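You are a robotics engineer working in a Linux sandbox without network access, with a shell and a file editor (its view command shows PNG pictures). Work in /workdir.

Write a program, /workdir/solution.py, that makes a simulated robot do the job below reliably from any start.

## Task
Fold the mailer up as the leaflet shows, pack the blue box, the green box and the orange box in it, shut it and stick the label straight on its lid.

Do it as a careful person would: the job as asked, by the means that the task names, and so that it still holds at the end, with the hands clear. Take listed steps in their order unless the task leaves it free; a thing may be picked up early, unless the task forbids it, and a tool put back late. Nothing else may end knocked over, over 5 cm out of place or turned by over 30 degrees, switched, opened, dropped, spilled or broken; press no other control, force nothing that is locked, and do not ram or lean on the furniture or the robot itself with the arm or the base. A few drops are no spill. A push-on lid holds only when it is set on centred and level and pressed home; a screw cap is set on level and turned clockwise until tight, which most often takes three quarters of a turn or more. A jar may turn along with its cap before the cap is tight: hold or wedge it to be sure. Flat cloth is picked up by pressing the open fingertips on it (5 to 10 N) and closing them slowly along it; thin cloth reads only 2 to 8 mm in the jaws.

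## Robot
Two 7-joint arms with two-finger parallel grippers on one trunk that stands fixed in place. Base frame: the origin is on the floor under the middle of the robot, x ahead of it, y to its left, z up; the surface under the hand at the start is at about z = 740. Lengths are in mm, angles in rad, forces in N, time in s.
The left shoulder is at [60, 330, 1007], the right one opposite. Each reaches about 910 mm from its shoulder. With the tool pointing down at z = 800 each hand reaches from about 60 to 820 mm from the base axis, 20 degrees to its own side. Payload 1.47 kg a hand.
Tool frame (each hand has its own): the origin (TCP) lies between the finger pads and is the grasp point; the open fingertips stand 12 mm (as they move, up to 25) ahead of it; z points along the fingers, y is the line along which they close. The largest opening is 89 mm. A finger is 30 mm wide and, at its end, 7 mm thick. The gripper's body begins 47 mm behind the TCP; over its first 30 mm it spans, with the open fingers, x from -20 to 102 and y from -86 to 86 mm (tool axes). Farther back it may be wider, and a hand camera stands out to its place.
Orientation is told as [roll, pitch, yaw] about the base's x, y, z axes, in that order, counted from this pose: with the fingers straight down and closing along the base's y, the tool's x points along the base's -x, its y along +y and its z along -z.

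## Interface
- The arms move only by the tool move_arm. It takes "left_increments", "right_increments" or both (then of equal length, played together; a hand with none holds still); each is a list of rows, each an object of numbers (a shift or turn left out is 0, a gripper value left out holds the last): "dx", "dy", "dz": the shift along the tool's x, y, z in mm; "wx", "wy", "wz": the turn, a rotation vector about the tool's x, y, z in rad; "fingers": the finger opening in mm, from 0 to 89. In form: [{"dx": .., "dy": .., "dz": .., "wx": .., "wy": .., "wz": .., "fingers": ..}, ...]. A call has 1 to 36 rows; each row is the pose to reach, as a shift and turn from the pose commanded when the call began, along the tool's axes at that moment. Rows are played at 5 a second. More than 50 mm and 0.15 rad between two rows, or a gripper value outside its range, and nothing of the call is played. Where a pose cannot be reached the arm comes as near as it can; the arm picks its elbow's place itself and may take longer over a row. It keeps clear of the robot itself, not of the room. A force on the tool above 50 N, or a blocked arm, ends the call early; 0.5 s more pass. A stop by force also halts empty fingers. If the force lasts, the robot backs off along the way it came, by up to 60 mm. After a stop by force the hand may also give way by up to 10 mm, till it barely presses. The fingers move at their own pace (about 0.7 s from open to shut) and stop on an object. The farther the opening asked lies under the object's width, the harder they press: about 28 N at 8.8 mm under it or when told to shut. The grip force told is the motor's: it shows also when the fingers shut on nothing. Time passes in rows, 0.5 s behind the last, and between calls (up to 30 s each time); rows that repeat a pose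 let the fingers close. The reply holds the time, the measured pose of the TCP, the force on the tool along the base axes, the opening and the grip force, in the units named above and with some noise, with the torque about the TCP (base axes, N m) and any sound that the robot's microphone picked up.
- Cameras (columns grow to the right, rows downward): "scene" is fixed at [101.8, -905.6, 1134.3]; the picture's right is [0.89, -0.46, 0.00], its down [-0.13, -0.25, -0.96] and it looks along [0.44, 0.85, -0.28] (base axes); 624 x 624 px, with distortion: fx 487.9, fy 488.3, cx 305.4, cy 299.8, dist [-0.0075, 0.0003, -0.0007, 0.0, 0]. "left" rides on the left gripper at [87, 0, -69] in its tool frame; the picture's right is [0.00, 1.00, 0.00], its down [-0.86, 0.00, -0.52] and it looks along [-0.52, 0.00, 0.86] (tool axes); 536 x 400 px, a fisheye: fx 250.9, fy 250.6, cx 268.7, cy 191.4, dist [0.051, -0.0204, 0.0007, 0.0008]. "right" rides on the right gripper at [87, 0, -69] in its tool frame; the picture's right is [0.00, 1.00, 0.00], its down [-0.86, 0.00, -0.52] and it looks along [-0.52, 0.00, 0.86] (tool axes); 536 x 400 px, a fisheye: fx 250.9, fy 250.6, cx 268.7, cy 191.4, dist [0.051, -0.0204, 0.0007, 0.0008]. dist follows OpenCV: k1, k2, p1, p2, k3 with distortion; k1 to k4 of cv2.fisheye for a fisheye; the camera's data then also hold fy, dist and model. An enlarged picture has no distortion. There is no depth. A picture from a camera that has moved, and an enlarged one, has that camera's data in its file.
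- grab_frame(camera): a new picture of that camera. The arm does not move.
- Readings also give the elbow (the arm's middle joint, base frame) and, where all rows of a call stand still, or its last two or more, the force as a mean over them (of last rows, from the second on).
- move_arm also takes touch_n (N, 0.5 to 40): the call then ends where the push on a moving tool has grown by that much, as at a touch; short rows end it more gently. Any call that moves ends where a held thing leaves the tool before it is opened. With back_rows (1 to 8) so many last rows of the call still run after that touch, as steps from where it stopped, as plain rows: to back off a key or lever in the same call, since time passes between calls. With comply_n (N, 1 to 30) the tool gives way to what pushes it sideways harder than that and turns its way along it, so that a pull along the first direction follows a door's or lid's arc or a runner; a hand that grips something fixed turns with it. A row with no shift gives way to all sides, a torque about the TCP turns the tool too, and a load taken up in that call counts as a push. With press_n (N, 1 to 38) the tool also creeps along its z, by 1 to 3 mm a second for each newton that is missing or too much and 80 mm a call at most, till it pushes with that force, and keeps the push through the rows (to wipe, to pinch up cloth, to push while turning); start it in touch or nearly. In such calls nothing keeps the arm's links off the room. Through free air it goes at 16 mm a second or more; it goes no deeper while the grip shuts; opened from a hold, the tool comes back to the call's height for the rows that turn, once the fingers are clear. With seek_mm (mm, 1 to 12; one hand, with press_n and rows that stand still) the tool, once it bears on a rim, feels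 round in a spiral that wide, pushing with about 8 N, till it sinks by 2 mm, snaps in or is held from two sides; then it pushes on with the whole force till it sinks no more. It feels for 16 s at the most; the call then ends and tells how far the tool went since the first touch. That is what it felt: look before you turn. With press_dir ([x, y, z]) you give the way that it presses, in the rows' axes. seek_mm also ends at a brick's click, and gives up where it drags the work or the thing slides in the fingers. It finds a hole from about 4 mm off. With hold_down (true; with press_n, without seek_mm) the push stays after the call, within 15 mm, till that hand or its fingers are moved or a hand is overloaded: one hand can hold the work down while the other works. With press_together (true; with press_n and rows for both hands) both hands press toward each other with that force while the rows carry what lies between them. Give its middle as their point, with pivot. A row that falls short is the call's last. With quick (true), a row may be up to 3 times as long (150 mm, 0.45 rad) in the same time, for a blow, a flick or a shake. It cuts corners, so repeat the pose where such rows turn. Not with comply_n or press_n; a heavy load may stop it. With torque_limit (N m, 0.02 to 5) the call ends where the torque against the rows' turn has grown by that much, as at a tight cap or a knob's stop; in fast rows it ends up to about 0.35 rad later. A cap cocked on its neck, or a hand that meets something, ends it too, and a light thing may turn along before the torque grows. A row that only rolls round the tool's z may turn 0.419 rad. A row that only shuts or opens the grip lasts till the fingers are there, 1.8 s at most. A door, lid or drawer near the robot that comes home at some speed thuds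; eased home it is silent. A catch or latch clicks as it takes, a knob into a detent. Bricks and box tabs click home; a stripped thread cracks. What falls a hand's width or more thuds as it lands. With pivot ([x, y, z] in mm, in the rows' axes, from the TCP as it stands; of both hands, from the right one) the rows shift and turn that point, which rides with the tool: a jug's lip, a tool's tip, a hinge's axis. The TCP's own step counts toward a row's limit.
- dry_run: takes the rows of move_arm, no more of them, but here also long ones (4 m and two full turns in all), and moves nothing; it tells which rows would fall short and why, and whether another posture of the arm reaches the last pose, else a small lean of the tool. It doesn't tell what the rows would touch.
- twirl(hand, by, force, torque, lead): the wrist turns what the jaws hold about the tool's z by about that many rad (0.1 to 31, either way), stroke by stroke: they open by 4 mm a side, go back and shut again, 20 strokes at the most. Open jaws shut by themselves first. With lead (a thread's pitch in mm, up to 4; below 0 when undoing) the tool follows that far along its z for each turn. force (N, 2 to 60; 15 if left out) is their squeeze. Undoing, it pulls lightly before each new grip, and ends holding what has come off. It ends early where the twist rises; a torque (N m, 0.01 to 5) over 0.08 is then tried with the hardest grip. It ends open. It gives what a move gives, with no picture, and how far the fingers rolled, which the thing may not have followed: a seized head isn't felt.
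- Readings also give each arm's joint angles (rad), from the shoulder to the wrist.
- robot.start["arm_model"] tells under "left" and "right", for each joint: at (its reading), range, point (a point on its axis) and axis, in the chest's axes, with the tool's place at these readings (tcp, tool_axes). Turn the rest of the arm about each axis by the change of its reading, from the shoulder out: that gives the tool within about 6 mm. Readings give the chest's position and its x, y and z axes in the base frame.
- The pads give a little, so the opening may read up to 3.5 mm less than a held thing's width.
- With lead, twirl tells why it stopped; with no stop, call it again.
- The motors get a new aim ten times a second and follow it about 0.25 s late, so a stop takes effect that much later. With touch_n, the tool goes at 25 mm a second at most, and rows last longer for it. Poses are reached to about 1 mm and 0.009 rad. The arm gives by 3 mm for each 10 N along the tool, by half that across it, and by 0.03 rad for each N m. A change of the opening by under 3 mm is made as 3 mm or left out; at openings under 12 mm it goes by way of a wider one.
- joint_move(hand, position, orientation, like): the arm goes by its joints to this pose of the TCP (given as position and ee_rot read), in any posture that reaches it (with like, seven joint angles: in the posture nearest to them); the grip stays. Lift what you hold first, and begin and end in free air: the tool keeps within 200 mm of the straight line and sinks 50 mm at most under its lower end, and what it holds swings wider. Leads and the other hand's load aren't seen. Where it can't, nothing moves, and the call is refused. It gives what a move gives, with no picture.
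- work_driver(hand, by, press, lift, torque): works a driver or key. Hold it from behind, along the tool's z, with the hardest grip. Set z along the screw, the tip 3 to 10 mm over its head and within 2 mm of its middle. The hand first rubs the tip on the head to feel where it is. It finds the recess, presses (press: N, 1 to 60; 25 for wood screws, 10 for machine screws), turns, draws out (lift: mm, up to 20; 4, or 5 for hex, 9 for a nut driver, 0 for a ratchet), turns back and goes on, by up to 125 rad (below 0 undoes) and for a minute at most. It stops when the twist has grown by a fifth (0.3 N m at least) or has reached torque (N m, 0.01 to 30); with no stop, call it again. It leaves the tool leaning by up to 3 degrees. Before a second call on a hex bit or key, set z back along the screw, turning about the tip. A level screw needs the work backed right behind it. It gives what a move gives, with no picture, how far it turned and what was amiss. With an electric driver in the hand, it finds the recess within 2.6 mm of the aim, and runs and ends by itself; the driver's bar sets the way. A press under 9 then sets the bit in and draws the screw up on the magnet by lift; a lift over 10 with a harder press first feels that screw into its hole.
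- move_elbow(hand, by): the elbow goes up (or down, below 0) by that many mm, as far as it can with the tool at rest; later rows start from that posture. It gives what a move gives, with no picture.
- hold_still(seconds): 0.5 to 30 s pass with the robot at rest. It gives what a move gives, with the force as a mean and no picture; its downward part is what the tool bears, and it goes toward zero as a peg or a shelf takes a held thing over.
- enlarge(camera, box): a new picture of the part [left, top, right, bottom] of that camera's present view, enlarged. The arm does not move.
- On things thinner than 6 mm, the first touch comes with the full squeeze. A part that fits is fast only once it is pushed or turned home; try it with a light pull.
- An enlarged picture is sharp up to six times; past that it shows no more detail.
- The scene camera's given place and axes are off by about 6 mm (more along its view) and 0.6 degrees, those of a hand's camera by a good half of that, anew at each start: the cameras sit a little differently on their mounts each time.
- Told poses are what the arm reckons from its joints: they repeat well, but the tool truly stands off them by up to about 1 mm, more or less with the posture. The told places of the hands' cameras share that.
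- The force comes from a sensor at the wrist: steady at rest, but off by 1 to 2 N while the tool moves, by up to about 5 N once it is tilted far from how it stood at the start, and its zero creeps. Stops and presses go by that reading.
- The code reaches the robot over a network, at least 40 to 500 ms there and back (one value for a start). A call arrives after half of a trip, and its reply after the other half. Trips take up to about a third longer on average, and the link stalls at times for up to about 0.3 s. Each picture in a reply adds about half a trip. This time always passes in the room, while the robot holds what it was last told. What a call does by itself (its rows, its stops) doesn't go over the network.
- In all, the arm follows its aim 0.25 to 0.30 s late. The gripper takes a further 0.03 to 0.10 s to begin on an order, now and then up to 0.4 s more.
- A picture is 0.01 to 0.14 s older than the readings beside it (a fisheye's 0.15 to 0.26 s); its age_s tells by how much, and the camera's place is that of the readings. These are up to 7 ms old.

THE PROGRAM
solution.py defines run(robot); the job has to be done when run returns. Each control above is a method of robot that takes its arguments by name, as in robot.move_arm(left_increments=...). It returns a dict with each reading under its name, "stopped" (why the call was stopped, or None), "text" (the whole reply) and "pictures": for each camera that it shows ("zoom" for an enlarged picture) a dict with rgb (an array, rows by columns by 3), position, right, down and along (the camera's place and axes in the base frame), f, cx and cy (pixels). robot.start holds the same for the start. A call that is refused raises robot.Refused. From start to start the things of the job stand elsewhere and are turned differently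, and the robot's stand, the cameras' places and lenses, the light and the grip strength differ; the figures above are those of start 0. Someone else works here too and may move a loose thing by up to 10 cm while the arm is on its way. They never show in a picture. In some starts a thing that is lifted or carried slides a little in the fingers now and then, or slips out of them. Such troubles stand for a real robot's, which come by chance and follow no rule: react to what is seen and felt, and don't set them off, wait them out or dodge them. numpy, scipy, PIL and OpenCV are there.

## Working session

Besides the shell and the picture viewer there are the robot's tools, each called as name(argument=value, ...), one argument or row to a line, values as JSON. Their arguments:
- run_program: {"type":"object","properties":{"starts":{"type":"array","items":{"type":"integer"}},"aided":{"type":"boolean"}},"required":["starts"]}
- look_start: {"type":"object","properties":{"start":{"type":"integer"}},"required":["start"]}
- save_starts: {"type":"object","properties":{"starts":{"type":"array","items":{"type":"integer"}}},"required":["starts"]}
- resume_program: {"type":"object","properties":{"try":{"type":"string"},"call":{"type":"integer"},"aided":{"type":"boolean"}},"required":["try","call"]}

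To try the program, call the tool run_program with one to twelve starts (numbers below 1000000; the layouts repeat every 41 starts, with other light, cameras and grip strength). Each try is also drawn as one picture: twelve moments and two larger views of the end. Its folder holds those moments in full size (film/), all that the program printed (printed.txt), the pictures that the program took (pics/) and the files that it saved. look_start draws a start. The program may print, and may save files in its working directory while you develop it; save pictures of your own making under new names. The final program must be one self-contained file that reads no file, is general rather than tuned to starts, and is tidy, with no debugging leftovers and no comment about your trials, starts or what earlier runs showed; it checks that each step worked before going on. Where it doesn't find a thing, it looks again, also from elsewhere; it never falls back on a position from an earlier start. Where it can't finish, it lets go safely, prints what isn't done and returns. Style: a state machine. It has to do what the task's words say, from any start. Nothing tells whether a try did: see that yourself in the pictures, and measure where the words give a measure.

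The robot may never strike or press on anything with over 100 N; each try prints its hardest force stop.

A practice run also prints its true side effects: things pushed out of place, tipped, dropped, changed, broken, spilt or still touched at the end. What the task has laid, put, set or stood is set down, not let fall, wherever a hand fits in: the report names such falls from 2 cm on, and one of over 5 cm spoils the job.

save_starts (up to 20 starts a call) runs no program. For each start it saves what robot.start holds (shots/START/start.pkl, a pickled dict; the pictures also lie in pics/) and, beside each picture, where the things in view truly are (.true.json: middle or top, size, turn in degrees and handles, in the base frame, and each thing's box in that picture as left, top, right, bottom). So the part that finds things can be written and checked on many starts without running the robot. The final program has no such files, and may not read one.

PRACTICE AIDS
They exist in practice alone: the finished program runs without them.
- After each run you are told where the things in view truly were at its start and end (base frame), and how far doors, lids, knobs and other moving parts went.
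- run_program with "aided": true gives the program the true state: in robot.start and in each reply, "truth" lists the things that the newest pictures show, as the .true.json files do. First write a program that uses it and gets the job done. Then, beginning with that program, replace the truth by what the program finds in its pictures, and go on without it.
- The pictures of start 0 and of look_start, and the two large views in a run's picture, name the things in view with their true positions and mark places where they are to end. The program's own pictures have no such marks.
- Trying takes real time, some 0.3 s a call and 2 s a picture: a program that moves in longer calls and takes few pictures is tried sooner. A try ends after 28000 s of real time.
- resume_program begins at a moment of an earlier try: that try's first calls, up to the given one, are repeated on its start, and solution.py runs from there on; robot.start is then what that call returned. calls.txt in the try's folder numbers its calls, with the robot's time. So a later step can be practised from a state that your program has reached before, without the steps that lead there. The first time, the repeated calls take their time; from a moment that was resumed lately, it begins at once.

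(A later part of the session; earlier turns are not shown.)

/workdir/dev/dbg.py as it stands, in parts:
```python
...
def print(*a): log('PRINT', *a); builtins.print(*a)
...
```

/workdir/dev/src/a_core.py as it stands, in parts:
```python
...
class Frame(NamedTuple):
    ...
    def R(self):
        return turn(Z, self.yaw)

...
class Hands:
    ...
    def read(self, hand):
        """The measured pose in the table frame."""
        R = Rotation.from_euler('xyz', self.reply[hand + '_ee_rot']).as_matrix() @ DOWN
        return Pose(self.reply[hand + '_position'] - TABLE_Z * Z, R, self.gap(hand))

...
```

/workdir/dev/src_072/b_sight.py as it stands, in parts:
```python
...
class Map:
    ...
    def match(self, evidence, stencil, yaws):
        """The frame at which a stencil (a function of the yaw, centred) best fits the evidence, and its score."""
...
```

run_program(
  starts=[1028,1029,1037,1038,1039,1040,1041,1042,1043,1044,1045,1046],
  aided=true,
)

```text
start 1028: the program ran to its end; ended at 1527 s after 744 calls; force stops 0; side effects: none; picture: runs/074_start1028/film.png
truly, at the start (base frame, mm): mailer middle [378.0, -86.0, 741.0], turned -112.0 degrees; blue box middle [590.0, 234.0, 748.0], turned -171.0 degrees; mailer inside top [382.0, -88.0, 743.0], turned -112.0 degrees; green box middle [375.0, 220.0, 748.0], turned -152.0 degrees; orange box middle [395.0, 314.0, 748.0], turned 23.0 degrees; label middle [566.0, -366.0, 800.0], turned -68.0 degrees; mailer right lid wing middle [497.0, -250.0, 741.0], turned to 0.0 degrees (shut 90.0, open 0.0); mailer tuck flap middle [614.0, -181.0, 741.0], turned to -0.0 degrees (shut 90.0, open 0.0); mailer lid middle [538.0, -150.0, 741.0], turned to -0.0 degrees (shut 90.0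, open 0.0); label feeder middle [611.0, -347.0, 775.0], turned -68.0 degrees; mailer right back ear middle [415.0, -223.0, 741.0], turned to 0.0 degrees (shut 90.0, open 0.0); mailer back wall middle [459.0, -119.0, 741.0], turned to -0.0 degrees (shut 90.0, open 0.0); mailer left lid wing middle [578.0, -50.0, 741.0], turned to 0.0 degrees (shut 90.0, open 0.0); mailer left back ear middle [500.0, -13.0, 741.0], turned to 0.0 degrees (shut 90.0, open 0.0); mailer right outer wall middle [330.0, -206.0, 741.0], turned to -0.0 degrees (shut 90.0, open 0.0); mailer right wall top middle [316.0, -242.0, 741.0], turned to -0.0 degrees (shut 90.0, open 0.0)
truly, at the end (base frame, mm): mailer middle [458.0, 33.0, 741.0], turned -90.0 degrees; label middle [458.0, 15.0, 812.0], turned -91.0 degrees; label feeder middle [611.0, -347.0, 775.0], turned -68.0 degrees; mailer left wall top middle [458.0, 123.0, 813.0], turned to 87.6 degrees (shut 90.0, open 0.0)
truly, parts that move: mailer right lid wing turns from 90 (shut) to 0 (open) degrees: 0 at the start, 0 to 168.7 on the way, 95.5 at the end; mailer tuck flap turns from 90 (shut) to 0 (open) degrees: -0 at the start, -36 to 116.1 on the way, 88.1 at the end; mailer lid turns from 90 (shut) to 0 (open) degrees: -0 at the start, -4.6 to 91.5 on the way, 91.5 at the end; mailer right back ear turns from 90 (shut) to 0 (open) degrees: 0 at the start, 0 to 169.1 on the way, 89.6 at the end; mailer back wall turns from 90 (shut) to 0 (open) degrees: -0 at the start, -0.1 to 91.1 on the way, 91.1 at the end; mailer left lid wing turns from 90 (shut) to 0 (open) degrees: 0 at the start, 0 to 168 on the way, 94.8 at the end; mailer left back ear turns from 90 (shut) to 0 (open) degrees: 0 at the start, 0 to 164.8 on the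 way, 89.5 at the end; mailer right outer wall turns from 90 (shut) to 0 (open) degrees: -0 at the start, -0.1 to 90.4 on the way, 89.6 at the end
Trying to pack the boxes: the blue box has slipped from the fingers.
Trying to pack the boxes: the blue box has slipped from the fingers.

start 1029: the program ran to its end; ended at 1338 s after 674 calls; force stops 0; side effects: none; picture: runs/074_start1029/film.png
truly, at the start (base frame, mm): mailer middle [456.0, 66.0, 741.0], turned -86.0 degrees; blue box middle [428.0, 402.0, 748.0], turned -52.0 degrees; mailer inside top [460.0, 66.0, 743.0], turned -86.0 degrees; green box middle [547.0, 429.0, 748.0], turned 31.0 degrees; orange box middle [612.0, 286.0, 748.0], turned -41.0 degrees; label middle [445.0, -289.0, 800.0], turned -123.0 degrees; mailer left inner wall middle [442.0, 271.0, 741.0], turned to -0.0 degrees (shut 90.0, open 0.0); mailer left wall top middle [444.0, 233.0, 741.0], turned to -0.0 degrees (shut 90.0, open 0.0); mailer right front ear middle [378.0, -53.0, 741.0], turned to -0.0 degrees (shut 90.0, open 0.0); mailer left outer wall middle [447.0, 194.0, 741.0], turned to -0.0 degrees (shut 90.0, open 0.0); mailer right outer wall middle [464.0, -63.0, 741.0], turned to -0.0 degrees (shut 90.0, open 0.0); mailer front wall middle [369.0, 60.0, 741.0], turned to 0.0 degrees (shut 90.0, open 0.0); mailer right wall top middle [467.0, -102.0, 741.0], turned to -0.0 degrees (shut 90.0, open 0.0); mailer left front ear middle [363.0, 172.0, 741.0], turned to -0.0 degrees (shut 90.0, open 0.0); mailer left back ear middle [533.0, 184.0, 741.0], turned to 0.0 degrees (shut 90.0, open 0.0); mailer right inner wall middle [470.0, -140.0, 741.0], turned to -0.0 degrees (shut 90.0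, open 0.0)
truly, at the end (base frame, mm): mailer middle [460.0, 31.0, 741.0], turned -90.0 degrees; label middle [460.0, 12.0, 812.0], turned -91.0 degrees; label feeder middle [486.0, -315.0, 775.0], turned -123.0 degrees; mailer left wall top middle [460.0, 121.0, 813.0], turned to 85.8 degrees (shut 90.0, open 0.0)
truly, parts that move: mailer left inner wall turns from 90 (shut) to 0 (open) degrees: -0 at the start, -0 to 109.6 on the way, 93.6 at the end; mailer left wall top turns from 90 (shut) to 0 (open) degrees: -0 at the start, -0 to 89.5 on the way, 85.8 at the end; mailer right front ear turns from 90 (shut) to 0 (open) degrees: -0 at the start, -6.9 to 162.5 on the way, 89.5 at the end; mailer left outer wall turns from 90 (shut) to 0 (open) degrees: -0 at the start, -0 to 90.3 on the way, 89.6 at the end; mailer right outer wall turns from 90 (shut) to 0 (open) degrees: -0 at the start, -0 to 90.4 on the way, 89.6 at the end; mailer front wall turns from 90 (shut) to 0 (open) degrees: 0 at the start, 0 to 138.4 on the way, 89.3 at the end; mailer right wall top turns from 90 (shut) to 0 (open) degrees: -0 at the start, -0 to 84.1 on the way, 84 at the end; mailer left front ear turns from 90 (shut) to 0 (open) degrees: -0 at the start, -6.9 to 158.1 on the way, 89.5 at the end

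start 1037: the program ran to its end; ended at 1594 s after 693 calls; force stops 0; side effects: none; picture: runs/074_start1037/film.png
truly, at the start (base frame, mm): mailer middle [434.0, 20.0, 741.0], turned -87.0 degrees; blue box middle [360.0, 338.0, 748.0], turned -10.0 degrees; mailer inside top [438.0, 20.0, 743.0], turned -87.0 degrees; green box middle [389.0, 405.0, 748.0], turned 3.0 degrees; orange box middle [527.0, 235.0, 748.0], turned -66.0 degrees; label middle [474.0, -331.0, 800.0], turned -63.0 degrees; mailer right back ear middle [525.0, -88.0, 741.0], turned to 0.0 degrees (shut 90.0, open 0.0); mailer right outer wall middle [441.0, -109.0, 741.0], turned to -0.0 degrees (shut 90.0, open 0.0); mailer right wall top middle [443.0, -148.0, 741.0], turned to -0.0 degrees (shut 90.0, open 0.0); mailer right lid wing middle [611.0, -79.0, 741.0], turned to 0.0 degrees (shut 90.0, open 0.0); mailer right inner wall middle [445.0, -186.0, 741.0], turned to -0.0 degrees (shut 90.0, open 0.0); mailer back wall middle [521.0, 24.0, 741.0], turned to -0.0 degrees (shut 90.0, open 0.0); mailer right front ear middle [354.0, -98.0, 741.0], turned to -0.0 degrees (shut 90.0, open 0.0); mailer lid middle [606.0, 29.0, 741.0], turned to -0.0 degrees (shut 90.0, open 0.0); label feeder middle [517.0, -309.0, 775.0], turned -63.0 degrees; mailer front wall middle [347.0, 15.0, 741.0], turned to 0.0 degrees (shut 90.0, open 0.0)
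truly, at the end (base frame, mm): mailer middle [457.0, 22.0, 741.0], turned -91.0 degrees; label middle [456.0, 0.0, 812.0], turned -91.0 degrees; label feeder middle [517.0, -309.0, 775.0], turned -63.0 degrees; mailer left wall top middle [459.0, 112.0, 813.0], turned to 87.4 degrees (shut 90.0, open 0.0)
truly, parts that move: mailer right back ear turns from 90 (shut) to 0 (open) degrees: 0 at the start, 0 to 164.2 on the way, 89.5 at the end; mailer right outer wall turns from 90 (shut) to 0 (open) degrees: -0 at the start, -0 to 90.3 on the way, 89.7 at the end; mailer right wall top turns from 90 (shut) to 0 (open) degrees: -0 at the start, -0 to 84.6 on the way, 81.4 at the end; mailer right lid wing turns from 90 (shut) to 0 (open) degrees: 0 at the start, 0 to 168 on the way, 95.6 at the end; mailer right inner wall turns from 90 (shut) to 0 (open) degrees: -0 at the start, -0 to 110.9 on the way, 98 at the end; mailer back wall turns from 90 (shut) to 0 (open) degrees: -0 at the start, -0.1 to 91.1 on the way, 91.1 at the end; mailer right front ear turns from 90 (shut) to 0 (open) degrees: -0 at the start, -7.5 to 159.9 on the way, 89.5 at the end; mailer lid turns from 90 (shut) to 0 (open) degrees: -0 at the start, -4.1 to 91.5 on the way, 91.5 at the end
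Trying to make room: the blue box has slipped from the fingers.

start 1038: the program ran to its end; ended at 1424 s after 664 calls; force stops 0; side effects: none; picture: runs/074_start1038/film.png
truly, at the start (base frame, mm): mailer middle [358.0, -124.0, 741.0], turned -96.0 degrees; blue box middle [284.0, 173.0, 748.0], turned -155.0 degrees; mailer inside top [362.0, -124.0, 743.0], turned -96.0 degrees; green box middle [402.0, 187.0, 748.0], turned -128.0 degrees; orange box middle [609.0, 102.0, 748.0], turned -82.0 degrees; label middle [464.0, -349.0, 800.0], turned -117.0 degrees; mailer right back ear middle [430.0, -245.0, 741.0], turned to 0.0 degrees (shut 90.0, open 0.0); mailer back wall middle [444.0, -133.0, 741.0], turned to -0.0 degrees (shut 90.0, open 0.0); mailer right outer wall middle [343.0, -252.0, 741.0], turned to -0.0 degrees (shut 90.0, open 0.0); mailer left inner wall middle [381.0, 81.0, 741.0], turned to -0.0 degrees (shut 90.0, open 0.0); mailer right lid wing middle [516.0, -250.0, 741.0], turned to 0.0 degrees (shut 90.0, open 0.0); mailer right wall top middle [339.0, -290.0, 741.0], turned to -0.0 degrees (shut 90.0, open 0.0); mailer left wall top middle [377.0, 43.0, 741.0], turned to -0.0 degrees (shut 90.0, open 0.0); mailer lid middle [529.0, -143.0, 741.0], turned to -0.0 degrees (shut 90.0, open 0.0); mailer left outer wall middle [372.0, 5.0, 741.0], turned to -0.0 degrees (shut 90.0, open 0.0); mailer right inner wall middle [335.0, -328.0, 741.0], turned to -0.0 degrees (shut 90.0, open 0.0)
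truly, at the end (base frame, mm): mailer middle [458.0, 25.0, 741.0], turned -90.0 degrees; label middle [458.0, 6.0, 812.0], turned -91.0 degrees; label feeder middle [507.0, -371.0, 775.0], turned -117.0 degrees; mailer left wall top middle [459.0, 116.0, 813.0], turned to 86.8 degrees (shut 90.0, open 0.0)
truly, parts that move: mailer right back ear turns from 90 (shut) to 0 (open) degrees: 0 at the start, 0 to 167 on the way, 89.5 at the end; mailer back wall turns from 90 (shut) to 0 (open) degrees: -0 at the start, -0.1 to 91.1 on the way, 91.1 at the end; mailer right outer wall turns from 90 (shut) to 0 (open) degrees: -0 at the start, -0.1 to 90.4 on the way, 89.6 at the end; mailer left inner wall turns from 90 (shut) to 0 (open) degrees: -0 at the start, -0 to 109.4 on the way, 92.6 at the end; mailer right lid wing turns from 90 (shut) to 0 (open) degrees: 0 at the start, 0 to 168 on the way, 95.3 at the end; mailer right wall top turns from 90 (shut) to 0 (open) degrees: -0 at the start, -0 to 87.2 on the way, 84.8 at the end; mailer left wall top turns from 90 (shut) to 0 (open) degrees: -0 at the start, -0 to 89.5 on the way, 86.8 at the end; mailer lid turns from 90 (shut) to 0 (open) degrees: -0 at the start, -3.9 to 91.5 on the way, 91.5 at the end

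start 1039: the program ran to its end; ended at 1430 s after 656 calls; force stops 0; side effects: none; picture: runs/074_start1039/film.png
truly, at the start (base frame, mm): mailer middle [506.0, -58.0, 741.0], turned 160.0 degrees; blue box middle [309.0, 165.0, 748.0], turned 43.0 degrees; mailer inside top [505.0, -62.0, 743.0], turned 160.0 degrees; green box middle [341.0, 265.0, 748.0], turned 173.0 degrees; orange box middle [438.0, 203.0, 748.0], turned -98.0 degrees; label middle [384.0, -440.0, 800.0], turned -90.0 degrees; mailer lid middle [446.0, -220.0, 741.0], turned to -0.0 degrees (shut 90.0, open 0.0); mailer back wall middle [476.0, -140.0, 741.0], turned to -0.0 degrees (shut 90.0, open 0.0); mailer right lid wing middle [345.0, -182.0, 741.0], turned to 0.0 degrees (shut 90.0, open 0.0); mailer right back ear middle [371.0, -99.0, 741.0], turned to 0.0 degrees (shut 90.0, open 0.0); mailer tuck flap middle [418.0, -297.0, 741.0], turned to -0.0 degrees (shut 90.0, open 0.0); mailer left lid wing middle [548.0, -257.0, 741.0], turned to 0.0 degrees (shut 90.0, open 0.0); mailer left back ear middle [582.0, -177.0, 741.0], turned to 0.0 degrees (shut 90.0, open 0.0); mailer right outer wall middle [385.0, -14.0, 741.0], turned to -0.0 degrees (shut 90.0, open 0.0); mailer right wall top middle [348.0, 0.0, 741.0], turned to -0.0 degrees (shut 90.0, open 0.0); mailer right front ear middle [430.0, 61.0, 741.0], turned to -0.0 degrees (shut 90.0, open 0.0)
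truly, at the end (base frame, mm): mailer middle [461.0, 28.0, 741.0], turned -90.0 degrees; label middle [462.0, 7.0, 812.0], turned -90.0 degrees; label feeder middle [432.0, -440.0, 775.0], turned -90.0 degrees; mailer left wall top middle [460.0, 119.0, 813.0], turned to 86.8 degrees (shut 90.0, open 0.0)
truly, parts that move: mailer lid turns from 90 (shut) to 0 (open) degrees: -0 at the start, -4.7 to 91.5 on the way, 91.5 at the end; mailer back wall turns from 90 (shut) to 0 (open) degrees: -0 at the start, -0.1 to 91.1 on the way, 91.1 at the end; mailer right lid wing turns from 90 (shut) to 0 (open) degrees: 0 at the start, 0 to 168.3 on the way, 95.5 at the end; mailer right back ear turns from 90 (shut) to 0 (open) degrees: 0 at the start, 0 to 167 on the way, 89.5 at the end; mailer tuck flap turns from 90 (shut) to 0 (open) degrees: -0 at the start, -36.2 to 116.1 on the way, 88.1 at the end; mailer left lid wing turns from 90 (shut) to 0 (open) degrees: 0 at the start, 0 to 167.8 on the way, 95.3 at the end; mailer left back ear turns from 90 (shut) to 0 (open) degrees: 0 at the start, 0 to 166.7 on the way, 89.5 at the end; mailer right outer wall turns from 90 (shut) to 0 (open) degrees: -0 at the start, -0 to 90.4 on the way, 89.6 at the end

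start 1040: the program ran to its end; ended at 1469 s after 652 calls; force stops 0; side effects: none; picture: runs/074_start1040/film.png
truly, at the start (base frame, mm): mailer middle [403.0, 83.0, 741.0], turned -106.0 degrees; blue box middle [614.0, 416.0, 748.0], turned 101.0 degrees; mailer inside top [407.0, 82.0, 743.0], turned -106.0 degrees; green box middle [593.0, 234.0, 748.0], turned -126.0 degrees; orange box middle [419.0, 413.0, 748.0], turned 64.0 degrees; label middle [540.0, -253.0, 800.0], turned -108.0 degrees; mailer right outer wall middle [367.0, -41.0, 741.0], turned to -0.0 degrees (shut 90.0, open 0.0); mailer right wall top middle [356.0, -78.0, 741.0], turned to -0.0 degrees (shut 90.0, open 0.0); mailer right back ear middle [453.0, -49.0, 741.0], turned to 0.0 degrees (shut 90.0, open 0.0); mailer right inner wall middle [345.0, -114.0, 741.0], turned to -0.0 degrees (shut 90.0, open 0.0); mailer left inner wall middle [461.0, 280.0, 741.0], turned to -0.0 degrees (shut 90.0, open 0.0); mailer right front ear middle [289.0, -1.0, 741.0], turned to -0.0 degrees (shut 90.0, open 0.0); mailer left wall top middle [451.0, 244.0, 741.0], turned to -0.0 degrees (shut 90.0, open 0.0); mailer back wall middle [487.0, 58.0, 741.0], turned to -0.0 degrees (shut 90.0, open 0.0); mailer left front ear middle [353.0, 215.0, 741.0], turned to -0.0 degrees (shut 90.0, open 0.0); mailer right lid wing middle [537.0, -69.0, 741.0], turned to 0.0 degrees (shut 90.0, open 0.0)
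truly, at the end (base frame, mm): mailer middle [456.0, 26.0, 741.0], turned -91.0 degrees; label middle [455.0, 6.0, 812.0], turned -93.0 degrees; label feeder middle [586.0, -267.0, 775.0], turned -108.0 degrees; mailer left wall top middle [457.0, 116.0, 813.0], turned to 89.1 degrees (shut 90.0, open 0.0)
truly, parts that move: mailer right outer wall turns from 90 (shut) to 0 (open) degrees: -0 at the start, -0 to 90.4 on the way, 89.6 at the end; mailer right wall top turns from 90 (shut) to 0 (open) degrees: -0 at the start, -0 to 90.4 on the way, 88.8 at the end; mailer right back ear turns from 90 (shut) to 0 (open) degrees: 0 at the start, 0 to 165.7 on the way, 89.5 at the end; mailer right inner wall turns from 90 (shut) to 0 (open) degrees: -0 at the start, -0 to 107 on the way, 90.6 at the end; mailer left inner wall turns from 90 (shut) to 0 (open) degrees: -0 at the start, -0 to 110.3 on the way, 90.3 at the end; mailer right front ear turns from 90 (shut) to 0 (open) degrees: -0 at the start, -7.2 to 161.8 on the way, 89.5 at the end; mailer left wall top turns from 90 (shut) to 0 (open) degrees: -0 at the start, -0 to 92.9 on the way, 89.1 at the end; mailer back wall turns from 90 (shut) to 0 (open) degrees: -0 at the start, -0.1 to 91.1 on the way, 91.1 at the end

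start 1041: the program ran to its end; ended at 1476 s after 661 calls; force stops 0; side effects: none; picture: runs/074_start1041/film.png
truly, at the start (base frame, mm): mailer middle [443.0, 128.0, 741.0], turned 156.0 degrees; blue box middle [439.0, 393.0, 748.0], turned -133.0 degrees; mailer inside top [441.0, 124.0, 743.0], turned 156.0 degrees; green box middle [344.0, 458.0, 748.0], turned 0.0 degrees; orange box middle [583.0, 417.0, 748.0], turned -172.0 degrees; label middle [487.0, -250.0, 800.0], turned -91.0 degrees; mailer back wall middle [408.0, 48.0, 741.0], turned to -0.0 degrees (shut 90.0, open 0.0); mailer left back ear middle [511.0, 4.0, 741.0], turned to 0.0 degrees (shut 90.0, open 0.0); mailer left outer wall middle [561.0, 76.0, 741.0], turned to -0.0 degrees (shut 90.0, open 0.0); mailer lid middle [373.0, -30.0, 741.0], turned to -0.0 degrees (shut 90.0, open 0.0); mailer left lid wing middle [472.0, -73.0, 741.0], turned to 0.0 degrees (shut 90.0, open 0.0); mailer left wall top middle [596.0, 60.0, 741.0], turned to -0.0 degrees (shut 90.0, open 0.0); mailer front wall middle [478.0, 207.0, 741.0], turned to 0.0 degrees (shut 90.0, open 0.0); mailer right back ear middle [305.0, 95.0, 741.0], turned to 0.0 degrees (shut 90.0, open 0.0); mailer left front ear middle [580.0, 160.0, 741.0], turned to -0.0 degrees (shut 90.0, open 0.0); mailer right front ear middle [374.0, 251.0, 741.0], turned to -0.0 degrees (shut 90.0, open 0.0)
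truly, at the end (base frame, mm): mailer middle [457.0, 31.0, 741.0], turned -91.0 degrees; label middle [454.0, 11.0, 812.0], turned -92.0 degrees; label feeder middle [536.0, -251.0, 775.0], turned -91.0 degrees; mailer left wall top middle [457.0, 121.0, 813.0], turned to 86.0 degrees (shut 90.0, open 0.0)
truly, parts that move: mailer back wall turns from 90 (shut) to 0 (open) degrees: -0 at the start, -0.1 to 91.1 on the way, 91.1 at the end; mailer left back ear turns from 90 (shut) to 0 (open) degrees: 0 at the start, 0 to 166.8 on the way, 89.5 at the end; mailer left outer wall turns from 90 (shut) to 0 (open) degrees: -0 at the start, -0 to 90.2 on the way, 89.6 at the end; mailer lid turns from 90 (shut) to 0 (open) degrees: -0 at the start, -4.6 to 91.5 on the way, 91.5 at the end; mailer left lid wing turns from 90 (shut) to 0 (open) degrees: 0 at the start, 0 to 168.4 on the way, 94.3 at the end; mailer left wall top turns from 90 (shut) to 0 (open) degrees: -0 at the start, -0 to 90 on the way, 86 at the end; mailer front wall turns from 90 (shut) to 0 (open) degrees: 0 at the start, 0 to 138.8 on the way, 89.3 at the end; mailer right back ear turns from 90 (shut) to 0 (open) degrees: 0 at the start, 0 to 166.4 on the way, 89.5 at the end

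start 1042: the program ran to its end; ended at 1566 s after 670 calls; force stops 0; side effects: none; picture: runs/074_start1042/film.png
truly, at the start (base frame, mm): mailer middle [553.0, -28.0, 742.0], turned -140.0 degrees; blue box middle [373.0, 210.0, 748.0], turned 168.0 degrees; mailer inside top [556.0, -31.0, 743.0], turned -140.0 degrees; green box middle [367.0, -65.0, 748.0], turned -35.0 degrees; orange box middle [550.0, 198.0, 748.0], turned -41.0 degrees; label middle [445.0, -469.0, 800.0], turned -99.0 degrees; mailer right lid wing middle [582.0, -228.0, 742.0], turned to -0.0 degrees (shut 90.0, open 0.0); mailer front wall middle [497.0, 38.0, 742.0], turned to 0.0 degrees (shut 90.0, open 0.0); mailer left front ear middle [584.0, 110.0, 742.0], turned to -0.0 degrees (shut 90.0, open 0.0); mailer right back ear middle [523.0, -166.0, 742.0], turned to -0.0 degrees (shut 90.0, open 0.0); mailer right front ear middle [412.0, -36.0, 742.0], turned to 0.0 degrees (shut 90.0, open 0.0); mailer lid middle [665.0, -159.0, 742.0], turned to -0.0 degrees (shut 90.0, open 0.0); mailer tuck flap middle [718.0, -221.0, 742.0], turned to -0.0 degrees (shut 90.0, open 0.0); label feeder middle [493.0, -477.0, 775.0], turned -99.0 degrees; mailer back wall middle [610.0, -94.0, 742.0], turned to 0.0 degrees (shut 90.0, open 0.0); mailer left outer wall middle [651.0, 56.0, 742.0], turned to 0.1 degrees (shut 90.0, open 0.0)
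truly, at the end (base frame, mm): mailer middle [456.0, 34.0, 741.0], turned -91.0 degrees; label middle [453.0, 16.0, 812.0], turned -93.0 degrees; label feeder middle [493.0, -477.0, 775.0], turned -99.0 degrees; mailer left wall top middle [458.0, 124.0, 813.0], turned to 88.1 degrees (shut 90.0, open 0.0)
truly, parts that move: mailer right lid wing turns from 90 (shut) to 0 (open) degrees: -0 at the start, -0 to 167.5 on the way, 95.4 at the end; mailer front wall turns from 90 (shut) to 0 (open) degrees: 0 at the start, 0 to 139.5 on the way, 89.3 at the end; mailer left front ear turns from 90 (shut) to 0 (open) degrees: -0 at the start, -9 to 162.3 on the way, 89.5 at the end; mailer right back ear turns from 90 (shut) to 0 (open) degrees: -0 at the start, -0 to 166.9 on the way, 89.5 at the end; mailer right front ear turns from 90 (shut) to 0 (open) degrees: 0 at the start, -9 to 160.1 on the way, 89.5 at the end; mailer lid turns from 90 (shut) to 0 (open) degrees: -0 at the start, -4.6 to 91.5 on the way, 91.5 at the end; mailer tuck flap turns from 90 (shut) to 0 (open) degrees: -0 at the start, -35.3 to 115.1 on the way, 88.1 at the end; mailer back wall turns from 90 (shut) to 0 (open) degrees: 0 at the start, 0 to 91.1 on the way, 91.1 at the end

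start 1043: the program ran to its end; ended at 1518 s after 922 calls; force stops 0; side effects: sp label is still touched; picture: runs/074_start1043/film.png
truly, at the start (base frame, mm): mailer middle [584.0, 103.0, 741.0], turned -35.0 degrees; blue box middle [330.0, 299.0, 748.0], turned 40.0 degrees; mailer inside top [587.0, 106.0, 743.0], turned -35.0 degrees; green box middle [336.0, 450.0, 748.0], turned 2.0 degrees; orange box middle [502.0, 333.0, 748.0], turned -48.0 degrees; label middle [550.0, -299.0, 800.0], turned -101.0 degrees; mailer left inner wall middle [415.0, 220.0, 741.0], turned to -0.0 degrees (shut 90.0, open 0.0); mailer left wall top middle [446.0, 199.0, 741.0], turned to -0.0 degrees (shut 90.0, open 0.0); mailer left back ear middle [541.0, 237.0, 741.0], turned to 0.0 degrees (shut 90.0, open 0.0); mailer left outer wall middle [478.0, 176.0, 741.0], turned to -0.0 degrees (shut 90.0, open 0.0); mailer left lid wing middle [593.0, 305.0, 741.0], turned to 0.0 degrees (shut 90.0, open 0.0); mailer left front ear middle [443.0, 97.0, 741.0], turned to -0.0 degrees (shut 90.0, open 0.0); mailer front wall middle [535.0, 32.0, 741.0], turned to 0.0 degrees (shut 90.0, open 0.0); mailer back wall middle [634.0, 174.0, 741.0], turned to -0.0 degrees (shut 90.0, open 0.0); mailer lid middle [683.0, 245.0, 741.0], turned to -0.0 degrees (shut 90.0, open 0.0); mailer right front ear middle [628.0, -32.0, 741.0], turned to -0.0 degrees (shut 90.0, open 0.0)
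truly, at the end (base frame, mm): mailer middle [459.0, 28.0, 741.0], turned -89.0 degrees; mailer inside top [463.0, 28.0, 743.0], turned -89.0 degrees; label middle [455.0, -36.0, 1033.0], turned -82.0 degrees; mailer right wall top middle [460.0, -62.0, 813.0], turned to 83.6 degrees (shut 90.0, open 0.0); mailer lid middle [460.0, 28.0, 810.0], turned to 91.5 degrees (shut 90.0, open 0.0); mailer right lid wing middle [462.0, -52.0, 784.0], turned to 94.2 degrees (shut 90.0, open 0.0); mailer right inner wall middle [460.0, -58.0, 779.0], turned to 95.8 degrees (shut 90.0, open 0.0); mailer right outer wall middle [460.0, -65.0, 777.0], turned to 89.6 degrees (shut 90.0, open 0.0); mailer front wall middle [407.0, 28.0, 777.0], turned to 89.3 degrees (shut 90.0, open 0.0); mailer tuck flap middle [410.0, 28.0, 776.0], turned to 88.1 degrees (shut 90.0, open 0.0); mailer left wall top middle [459.0, 118.0, 813.0], turned to 85.2 degrees (shut 90.0, open 0.0); mailer back wall middle [510.0, 29.0, 777.0], turned to 91.0 degrees (shut 90.0, open 0.0); mailer left lid wing middle [461.0, 107.0, 784.0], turned to 96.6 degrees (shut 90.0, open 0.0); mailer left inner wall middle [459.0, 115.0, 778.0], turned to 94.2 degrees (shut 90.0, open 0.0); mailer left front ear middle [429.0, 118.0, 776.0], turned to 89.5 degrees (shut 90.0, open 0.0); mailer left outer wall middle [459.0, 122.0, 777.0], turned to 89.6 degrees (shut 90.0, open 0.0)
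truly, parts that move: mailer left inner wall turns from 90 (shut) to 0 (open) degrees: -0 at the start, -0 to 109.9 on the way, 94.2 at the end; mailer left wall top turns from 90 (shut) to 0 (open) degrees: -0 at the start, -0 to 87.6 on the way, 85.2 at the end; mailer left back ear turns from 90 (shut) to 0 (open) degrees: 0 at the start, 0 to 167.4 on the way, 89.5 at the end; mailer left outer wall turns from 90 (shut) to 0 (open) degrees: -0 at the start, -0 to 90.3 on the way, 89.6 at the end; mailer left lid wing turns from 90 (shut) to 0 (open) degrees: 0 at the start, 0 to 170 on the way, 96.6 at the end; mailer left front ear turns from 90 (shut) to 0 (open) degrees: -0 at the start, -6.1 to 157.6 on the way, 89.5 at the end; mailer front wall turns from 90 (shut) to 0 (open) degrees: 0 at the start, 0 to 138 on the way, 89.3 at the end; mailer back wall turns from 90 (shut) to 0 (open) degrees: -0 at the start, -0.1 to 91.1 on the way, 91 at the end
Trying to stick the label on: the arm cannot reach.
Trying to stick the label on: the arm cannot reach.
Trying to stick the label on: the arm cannot reach.
Trying to stick the label on: the arm cannot reach.
Trying to stick the label on: the arm cannot reach.
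Not done: stick the label on, inspect the label.

start 1044: the program ran to its end; ended at 1371 s after 666 calls; force stops 0; side effects: none; picture: runs/074_start1044/film.png
truly, at the start (base frame, mm): mailer middle [478.0, -91.0, 741.0], turned 159.0 degrees; blue box middle [581.0, 259.0, 748.0], turned 145.0 degrees; mailer inside top [477.0, -95.0, 743.0], turned 159.0 degrees; green box middle [564.0, 88.0, 748.0], turned -131.0 degrees; orange box middle [467.0, 227.0, 748.0], turned 119.0 degrees; label middle [458.0, -471.0, 800.0], turned -103.0 degrees; mailer lid middle [417.0, -252.0, 741.0], turned to -0.0 degrees (shut 90.0, open 0.0); mailer back wall middle [447.0, -173.0, 741.0], turned to -0.0 degrees (shut 90.0, open 0.0); mailer left lid wing middle [519.0, -290.0, 741.0], turned to 0.0 degrees (shut 90.0, open 0.0); mailer left back ear middle [554.0, -211.0, 741.0], turned to 0.0 degrees (shut 90.0, open 0.0); mailer tuck flap middle [389.0, -329.0, 741.0], turned to -0.0 degrees (shut 90.0, open 0.0); mailer left outer wall middle [599.0, -136.0, 741.0], turned to -0.0 degrees (shut 90.0, open 0.0); mailer right lid wing middle [317.0, -214.0, 741.0], turned to 0.0 degrees (shut 90.0, open 0.0); mailer right back ear middle [343.0, -131.0, 741.0], turned to 0.0 degrees (shut 90.0, open 0.0); mailer left wall top middle [635.0, -150.0, 741.0], turned to -0.0 degrees (shut 90.0, open 0.0); mailer right front ear middle [403.0, 29.0, 741.0], turned to -0.0 degrees (shut 90.0, open 0.0)
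truly, at the end (base frame, mm): mailer middle [459.0, 31.0, 741.0], turned -91.0 degrees; label middle [459.0, 10.0, 812.0], turned -92.0 degrees; label feeder middle [505.0, -482.0, 775.0], turned -103.0 degrees; mailer left wall top middle [460.0, 121.0, 813.0], turned to 86.3 degrees (shut 90.0, open 0.0)
truly, parts that move: mailer lid turns from 90 (shut) to 0 (open) degrees: -0 at the start, -4.3 to 91.5 on the way, 91.5 at the end; mailer back wall turns from 90 (shut) to 0 (open) degrees: -0 at the start, -0.1 to 91.1 on the way, 91.1 at the end; mailer left lid wing turns from 90 (shut) to 0 (open) degrees: 0 at the start, 0 to 166.8 on the way, 92.9 at the end; mailer left back ear turns from 90 (shut) to 0 (open) degrees: 0 at the start, 0 to 166.9 on the way, 89.5 at the end; mailer tuck flap turns from 90 (shut) to 0 (open) degrees: -0 at the start, -35.9 to 115.9 on the way, 88.1 at the end; mailer left outer wall turns from 90 (shut) to 0 (open) degrees: -0 at the start, -0 to 90.3 on the way, 89.6 at the end; mailer right lid wing turns from 90 (shut) to 0 (open) degrees: 0 at the start, 0 to 166.6 on the way, 94.3 at the end; mailer right back ear turns from 90 (shut) to 0 (open) degrees: 0 at the start, 0 to 166.5 on the way, 89.5 at the end

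start 1045: the program ran to its end; ended at 1349 s after 645 calls; force stops 0; side effects: none; picture: runs/074_start1045/film.png
truly, at the start (base frame, mm): mailer middle [485.0, 66.0, 741.0], turned -113.0 degrees; blue box middle [685.0, 205.0, 748.0], turned -44.0 degrees; mailer inside top [489.0, 64.0, 743.0], turned -113.0 degrees; green box middle [508.0, 374.0, 748.0], turned 47.0 degrees; orange box middle [739.0, 397.0, 748.0], turned 32.0 degrees; label middle [606.0, -277.0, 800.0], turned -129.0 degrees; mailer right wall top middle [418.0, -88.0, 741.0], turned to -0.0 degrees (shut 90.0, open 0.0); mailer right inner wall middle [403.0, -123.0, 741.0], turned to -0.0 degrees (shut 90.0, open 0.0); mailer right outer wall middle [434.0, -53.0, 741.0], turned to -0.0 degrees (shut 90.0, open 0.0); mailer right back ear middle [519.0, -72.0, 741.0], turned to 0.0 degrees (shut 90.0, open 0.0); mailer right front ear middle [362.0, -4.0, 741.0], turned to -0.0 degrees (shut 90.0, open 0.0); mailer right lid wing middle [600.0, -102.0, 741.0], turned to 0.0 degrees (shut 90.0, open 0.0); mailer back wall middle [565.0, 31.0, 741.0], turned to -0.0 degrees (shut 90.0, open 0.0); mailer left front ear middle [451.0, 203.0, 741.0], turned to -0.0 degrees (shut 90.0, open 0.0); mailer front wall middle [405.0, 100.0, 741.0], turned to 0.0 degrees (shut 90.0, open 0.0); mailer lid middle [643.0, -3.0, 741.0], turned to -0.0 degrees (shut 90.0, open 0.0)
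truly, at the end (base frame, mm): mailer middle [461.0, 34.0, 741.0], turned -90.0 degrees; label middle [460.0, 13.0, 812.0], turned -92.0 degrees; mailer left wall top middle [461.0, 124.0, 813.0], turned to 90.2 degrees (shut 90.0, open 0.0)
truly, parts that move: mailer right wall top turns from 90 (shut) to 0 (open) degrees: -0 at the start, -0.1 to 90.5 on the way, 88.2 at the end; mailer right inner wall turns from 90 (shut) to 0 (open) degrees: -0 at the start, -0 to 109.9 on the way, 91.2 at the end; mailer right outer wall turns from 90 (shut) to 0 (open) degrees: -0 at the start, -0 to 90.4 on the way, 89.6 at the end; mailer right back ear turns from 90 (shut) to 0 (open) degrees: 0 at the start, 0 to 169 on the way, 89.5 at the end; mailer right front ear turns from 90 (shut) to 0 (open) degrees: -0 at the start, -10.2 to 160.6 on the way, 89.5 at the end; mailer right lid wing turns from 90 (shut) to 0 (open) degrees: 0 at the start, 0 to 167 on the way, 94.5 at the end; mailer back wall turns from 90 (shut) to 0 (open) degrees: -0 at the start, -0.3 to 91.1 on the way, 91.1 at the end; mailer left front ear turns from 90 (shut) to 0 (open) degrees: -0 at the start, -10.2 to 160.7 on the way, 89.5 at the end

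start 1046: the program ran to its end; ended at 1524 s after 657 calls; force stops 0; side effects: none; picture: runs/074_start1046/film.png
truly, at the start (base frame, mm): mailer middle [416.0, -112.0, 741.0], turned -47.0 degrees; blue box middle [472.0, 352.0, 748.0], turned -2.0 degrees; mailer inside top [419.0, -109.0, 743.0], turned -47.0 degrees; green box middle [419.0, 200.0, 748.0], turned 15.0 degrees; orange box middle [285.0, 176.0, 748.0], turned 37.0 degrees; label middle [290.0, -414.0, 800.0], turned -105.0 degrees; mailer right front ear middle [430.0, -253.0, 741.0], turned to -0.0 degrees (shut 90.0, open 0.0); mailer front wall middle [352.0, -171.0, 741.0], turned to 0.0 degrees (shut 90.0, open 0.0); mailer right outer wall middle [504.0, -207.0, 741.0], turned to -0.0 degrees (shut 90.0, open 0.0); mailer left back ear middle [403.0, 29.0, 741.0], turned to 0.0 degrees (shut 90.0, open 0.0); mailer left lid wing middle [469.0, 84.0, 741.0], turned to 0.0 degrees (shut 90.0, open 0.0); mailer right wall top middle [530.0, -236.0, 741.0], turned to -0.0 degrees (shut 90.0, open 0.0); mailer left inner wall middle [277.0, 39.0, 741.0], turned to -0.0 degrees (shut 90.0, open 0.0); mailer left wall top middle [302.0, 11.0, 741.0], turned to -0.0 degrees (shut 90.0, open 0.0); mailer right inner wall middle [556.0, -263.0, 741.0], turned to -0.0 degrees (shut 90.0, open 0.0); mailer left outer wall middle [329.0, -17.0, 741.0], turned to -0.0 degrees (shut 90.0, open 0.0)
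truly, at the end (base frame, mm): mailer middle [457.0, 29.0, 741.0], turned -90.0 degrees; label middle [457.0, 8.0, 812.0], turned -92.0 degrees; label feeder middle [336.0, -427.0, 775.0], turned -105.0 degrees; mailer left wall top middle [457.0, 119.0, 813.0], turned to 85.8 degrees (shut 90.0, open 0.0)
truly, parts that move: mailer right front ear turns from 90 (shut) to 0 (open) degrees: -0 at the start, -8.7 to 162.1 on the way, 89.5 at the end; mailer front wall turns from 90 (shut) to 0 (open) degrees: 0 at the start, 0 to 139.3 on the way, 89.3 at the end; mailer right outer wall turns from 90 (shut) to 0 (open) degrees: -0 at the start, -0 to 90.4 on the way, 89.6 at the end; mailer left back ear turns from 90 (shut) to 0 (open) degrees: 0 at the start, 0 to 166.9 on the way, 89.5 at the end; mailer left lid wing turns from 90 (shut) to 0 (open) degrees: 0 at the start, 0 to 169.4 on the way, 95.4 at the end; mailer right wall top turns from 90 (shut) to 0 (open) degrees: -0 at the start, -0 to 87.1 on the way, 85 at the end; mailer left inner wall turns from 90 (shut) to 0 (open) degrees: -0 at the start, -0 to 110 on the way, 93.6 at the end; mailer left wall top turns from 90 (shut) to 0 (open) degrees: -0 at the start, -0.1 to 89.8 on the way, 85.8 at the end
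```

```bash
cd /workdir && awk '/^## shut the lid/,0' runs/074_start1043/trace.txt | grep -v "NOTE" | sed -E 's/l p\[[^]]*\] F\[[^]]*\] g[0-9./]* //' | uniq -c | cut -c1-250 | head -48; f=$(ls runs/074_start1043/state*.txt | tail -1); grep -o "'hold': .*'room'" $f
```

```text
      1 ## shut the lid #559-587 t1291 F20 bw=91 fw=89 lbe=90 lfe=90 liw=94 llw=97 low=90 lwt=85 lid=92 tf=88 [459, 28, -89]
      1 #588 t1293 m retire:1314 l* p[-181.1, 86.1, 319.3] F[1, -1, 1] g88.7/0 r p[479.0, -125.2, 339.1] F[0, 1, 1] g88.7/0
      1 #589 t1296 j retire:1314 l* p[-422.4, -120.2, 340.0] F[0, -1, 1] g88.7/0 r p[479.0, -125.3, 339.1] F[0, 1, 1] g88.7/0 [-0.5, -0.6, 0.1, 2.3, 0.0, 1.5, 2.7]
      1 #590 t1297 m retire:1314 l* p[-422.1, -119.6, 340.2] F[0, -1, 1] g88.7/0 r p[479.0, -125.3, 339.1] F[0, 1, 1] g88.7/0
      1 #591 t1304 j look:1205 r* p[328.5, 86.4, 319.5] F[0, 1, 0] g88.7/0 [-0.7, 0.7, 1.3, 1.2, -0.5, 2.0, -2.7]
      1 #592 t1305 m look:1205 r* p[328.0, 86.5, 279.8] F[0, 0, 0] g88.7/0
      1 #593 t1306 m view:1198 r* p[327.7, 86.5, 280.0] F[0, 0, 0] g88.7/0
      1 #595 t1311 m take_label:1809 r* p[328.2, 85.8, 320.3] F[0, 0, 1] g88.7/0
      1 #596 t1316 j take_label:1809 r* p[311.5, -0.0, 319.7] F[-2, 1, 5] g88.7/0 [-0.6, -0.9, 0.5, 2.7, -1.9, -0.2, 0.6]
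      1 #597 t1318 m take_label:1809 r* p[311.1, -0.1, 115.5] F[-2, 1, 5] g19.6/0
      1 #598 t1320 m take_label:1810 r* p[319.8, 39.4, 72.0] F[-2, 1, 4] g19.6/0
      1 #599 t1322 m take_label:1811 r* p[319.9, 40.2, 75.9] F[-2, 3, 4] g0.4/19
      1 #600 t1323 m pinch:1322 r* p[319.9, 40.1, 75.7] F[-2, 3, 4] g0.4/19
      1 #601 t1329 m take_label:1814 r* p[315.0, 15.6, 175.9] F[-2, 1, 4] g0.4/19
      1 ## take the label #587-602 t1329 F6 bw=91 lid=92 rbe=90 rfe=90 riw=96 rlw=94 row=90 rwt=84 [459, 28, -89]
      1 #603 t1332 m look:1205 l* p[-107.1, -17.6, 305.1] F[0, 0, 2] g88.7/0 r p[314.8, 15.6, 175.8] F[-2, 1, 4] g0.4/18
      1 #604 t1334 m view:1198 l* p[-107.4, -17.6, 305.2] F[0, -1, 1] g88.7/0 r p[314.8, 15.6, 175.7] F[-2, 1, 4] g0.4/18
      1 ## look #605 True 0.91 285 err [-0.3, 1.2, -1.0]  liw=94 llw=97 low=90 lwt=85 lid=92 rbe=90 riw=96 row=90 rwt=84
      1 #606 t1336 m retire:1314 l* p[-107.9, -16.4, 319.4] F[1, -1, 1] g88.7/0 r p[314.1, 19.6, 175.7] F[-2, 1, 4] g0.4/19
      1 #607 t1339 m retire:1314 l* p[-421.5, -120.3, 340.0] F[1, -1, 1] g88.7/0 r p[314.1, 19.6, 175.7] F[-2, 1, 4] g0.4/18
      1 #608 t1340 m stick_label:1828 r* p[314.4, 19.7, 320.1] F[-2, 0, 5] g0.4/19
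      6 ##   REFUSED #608 joint_move it found no way there; nothing moved
      1 #609 t1346 m stick_label:1828 r* p[477.6, -120.4, 341.0] F[0, 1, 1] g0.4/18
     20 ##   REFUSED #609 joint_move it found no way there; nothing moved
      1 #610 t1354 m stick_label:1828 r* p[60.4, -48.9, 320.3] F[-1, 1, 4] g0.4/18 right hand out of reach, approached as far as the arm can: row 14 (row 14: the arm would meet the robot's body; short by 10.0 mm and 0.035 rad)
      1 #611 t1355 m stick_label:1828 r* p[60.8, -49.0, 320.6] F[-1, 1, 4] g0.4/19 right hand out of reach, approached as far as the arm can: row 1 (row 1: the arm would meet the robot's body; short by 20.0 mm and 0.087 rad)
      6 ##   REFUSED #611 joint_move it found no way there; nothing moved
      1 #612 t1360 m stick_label:1828 r* p[478.9, -120.4, 340.5] F[0, 1, 1] g0.4/19
     20 ##   REFUSED #612 joint_move it found no way there; nothing moved
      1 #613 t1368 m stick_label:1828 r* p[62.2, -50.3, 320.5] F[-1, 1, 4] g0.4/19 right hand out of reach, approached as far as the arm can: row 14 (row 14: the arm would meet the robot's body; short by 13.0 mm and 0.052 rad)
      1 #614 t1369 m stick_label:1828 r* p[62.8, -50.6, 320.4] F[-1, 1, 4] g0.4/18 right hand out of reach, approached as far as the arm can: row 1 (row 1: the arm would meet the robot's body; short by 21.0 mm and 0.087 rad)
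      1 ## stick the label on #602-615 t1369 F5 fw=89 lwt=85 lid=92 rbe=90 rfe=90 riw=96 rlw=94 row=90 rwt=84 tf=88 [459, 28, -89]
      1 ## PRINT Trying to stick the label on: the arm cannot reach.
      1 #616 t1373 m look:1205 l* p[-107.1, -19.4, 305.3] F[1, -1, 1] g88.7/0 r p[63.1, -50.5, 320.4] F[-1, 1, 4] g0.4/19
      1 #617 t1374 m view:1198 l* p[-107.4, -19.4, 305.4] F[1, -1, 1] g88.7/0 r p[63.0, -50.5, 320.4] F[-1, 1, 4] g0.4/18
      1 ## look #618 True 0.93 301 err [-0.2, 1.4, -0.9]  lbe=90 lfe=90 liw=94 llw=97 low=90 lwt=85 lid=92 rfe=90 rlw=94 rwt=84
      1 #619 t1376 m retire:1314 l* p[-107.6, -19.3, 319.7] F[0, -1, 1] g88.7/0 r p[62.6, -50.8, 320.3] F[-1, 1, 4] g0.4/19
      1 #620 t1379 m retire:1314 l* p[-422.2, -120.4, 340.0] F[1, -1, 1] g88.7/0 r p[62.6, -50.7, 320.3] F[-1, 1, 4] g0.4/19
      6 ##   REFUSED #620 joint_move it found no way there; nothing moved
      1 #621 t1384 m stick_label:1828 r* p[478.2, -121.6, 339.2] F[0, 1, 0] g0.4/18
     20 ##   REFUSED #621 joint_move it found no way there; nothing moved
      1 #622 t1392 m stick_label:1828 r* p[62.7, -50.4, 320.7] F[-1, 1, 4] g0.4/19 right hand out of reach, approached as far as the arm can: row 14 (row 14: the arm would meet the robot's body; short by 13.0 mm and 0.052 rad)
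      1 #623 t1393 m stick_label:1828 r* p[63.1, -50.5, 320.8] F[-1, 1, 4] g0.4/19 right hand out of reach, approached as far as the arm can: row 1 (row 1: the arm would meet the robot's body; short by 22.0 mm and 0.087 rad)
      6 ##   REFUSED #623 joint_move it found no way there; nothing moved
      1 #624 t1398 m stick_label:1828 r* p[479.1, -120.9, 341.1] F[0, 1, 0] g0.4/19
     20 ##   REFUSED #624 joint_move it found no way there; nothing moved
      1 #625 t1406 m stick_label:1828 r* p[63.0, -49.4, 320.4] F[-1, 1, 5] g0.4/18 right hand out of reach, approached as far as the arm can: row 14 (row 14: the arm would meet the robot's body; short by 14.0 mm and 0.052 rad)
      1 #626 t1406 m stick_label:1828 r* p[63.5, -49.5, 320.4] F[-1, 1, 5] g0.4/19 right hand out of reach, approached as far as the arm can: row 1 (row 1: the arm would meet the robot's body; short by 22.0 mm and 0.087 rad)
'hold': [0, [[0.0, -51.25365517640263, 60.00000000000001], [[-1.0, 0.0, 0.0], [0.0, 2.220446049250313e-16, 1.0], [0.0, 1.0, -2.220446049250313e-16]]], 25.0], 'room'
```

```bash
cd /workdir && cat > dev/u2.py <<'EOF'
import glob,re,collections,numpy as np,sys
D=collections.defaultdict(list); R=collections.Counter()
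for f in [f for r in sys.argv[1:] for f in glob.glob('/workdir/runs/%s_*/trace.txt'%r)]:
    L=open(f).read().split('\n'); ref=0
    for l in L:
        if 'REFUSED' in l: ref+=1; continue
        m=re.match(r'#\d+ t\d+ (\w) (\w+):',l)
        if m and ref: R[m[2],'then '+m[1]]+=1; ref=0
        if m and m[1]=='j':
            q=eval(l[l.rindex('['):]); D[m[2],'l' if ' l* ' in l else 'r'].append(q)
for k,v in sorted(D.items()):
    v=np.array(v); print('%-22s n%4d'%(' '.join(k),len(v)),'j6<0.5: %3d  <0: %3d'%((v[:,5]<.5).sum(),(v[:,5]<0).sum()),' |j5|>1.7: %d'%(abs(v[:,4])>1.7).sum(),' |j3|>1.7: %d'%(abs(v[:,2])>1.7).sum(), 'min j6',v[:,5].min())
print(R)
EOF
python dev/u2.py 070 071 072 074
```

```text
approach l             n 262 j6<0.5:   1  <0:   1  |j5|>1.7: 1  |j3|>1.7: 56 min j6 -1.3
approach r             n   9 j6<0.5:   0  <0:   0  |j5|>1.7: 0  |j3|>1.7: 0 min j6 1.1
fold l                 n  61 j6<0.5:   0  <0:   0  |j5|>1.7: 0  |j3|>1.7: 42 min j6 0.8
fold r                 n 101 j6<0.5:   0  <0:   0  |j5|>1.7: 0  |j3|>1.7: 2 min j6 0.8
fold_front_ear l       n  40 j6<0.5:   0  <0:   0  |j5|>1.7: 0  |j3|>1.7: 40 min j6 1.9
fold_front_ear r       n  40 j6<0.5:   0  <0:   0  |j5|>1.7: 0  |j3|>1.7: 0 min j6 1.4
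fold_tuck r            n  39 j6<0.5:   0  <0:   0  |j5|>1.7: 0  |j3|>1.7: 0 min j6 1.3
fold_wing l            n  39 j6<0.5:  37  <0:   0  |j5|>1.7: 0  |j3|>1.7: 39 min j6 0.4
fold_wing r            n  39 j6<0.5:  39  <0:   0  |j5|>1.7: 0  |j3|>1.7: 39 min j6 0.1
grab_flap l            n  15 j6<0.5:   0  <0:   0  |j5|>1.7: 0  |j3|>1.7: 0 min j6 1.4
grab_flap r            n   9 j6<0.5:   0  <0:   0  |j5|>1.7: 0  |j3|>1.7: 0 min j6 1.4
look l                 n 941 j6<0.5:  32  <0:  32  |j5|>1.7: 32  |j3|>1.7: 8 min j6 -1.3
look r                 n 297 j6<0.5:   0  <0:   0  |j5|>1.7: 0  |j3|>1.7: 7 min j6 1.0
retire l               n 478 j6<0.5:   0  <0:   0  |j5|>1.7: 0  |j3|>1.7: 0 min j6 1.5
retire r               n 376 j6<0.5:   0  <0:   0  |j5|>1.7: 0  |j3|>1.7: 0 min j6 1.5
roll_side l            n  40 j6<0.5:   0  <0:   0  |j5|>1.7: 0  |j3|>1.7: 40 min j6 1.6
roll_side r            n  40 j6<0.5:   2  <0:   2  |j5|>1.7: 2  |j3|>1.7: 38 min j6 -1.2
shut l                 n  39 j6<0.5:   0  <0:   0  |j5|>1.7: 0  |j3|>1.7: 0 min j6 1.7
shut r                 n  39 j6<0.5:   0  <0:   0  |j5|>1.7: 0  |j3|>1.7: 0 min j6 1.5
stick_label l          n  11 j6<0.5:   0  <0:   0  |j5|>1.7: 0  |j3|>1.7: 0 min j6 1.9
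stick_label r          n   5 j6<0.5:   1  <0:   0  |j5|>1.7: 2  |j3|>1.7: 0 min j6 0.2
take l                 n 163 j6<0.5:   7  <0:   7  |j5|>1.7: 7  |j3|>1.7: 40 min j6 -1.3
take r                 n 122 j6<0.5:   0  <0:   0  |j5|>1.7: 0  |j3|>1.7: 0 min j6 0.9
take_label r           n  39 j6<0.5:   4  <0:   1  |j5|>1.7: 2  |j3|>1.7: 0 min j6 -0.2
Counter({('stick_label', 'then m'): 43, ('approach', 'then j'): 2, ('fold', 'then j'): 1, ('shut', 'then j'): 1, ('stick_label', 'then j'): 1, ('look', 'then j'): 1})
```

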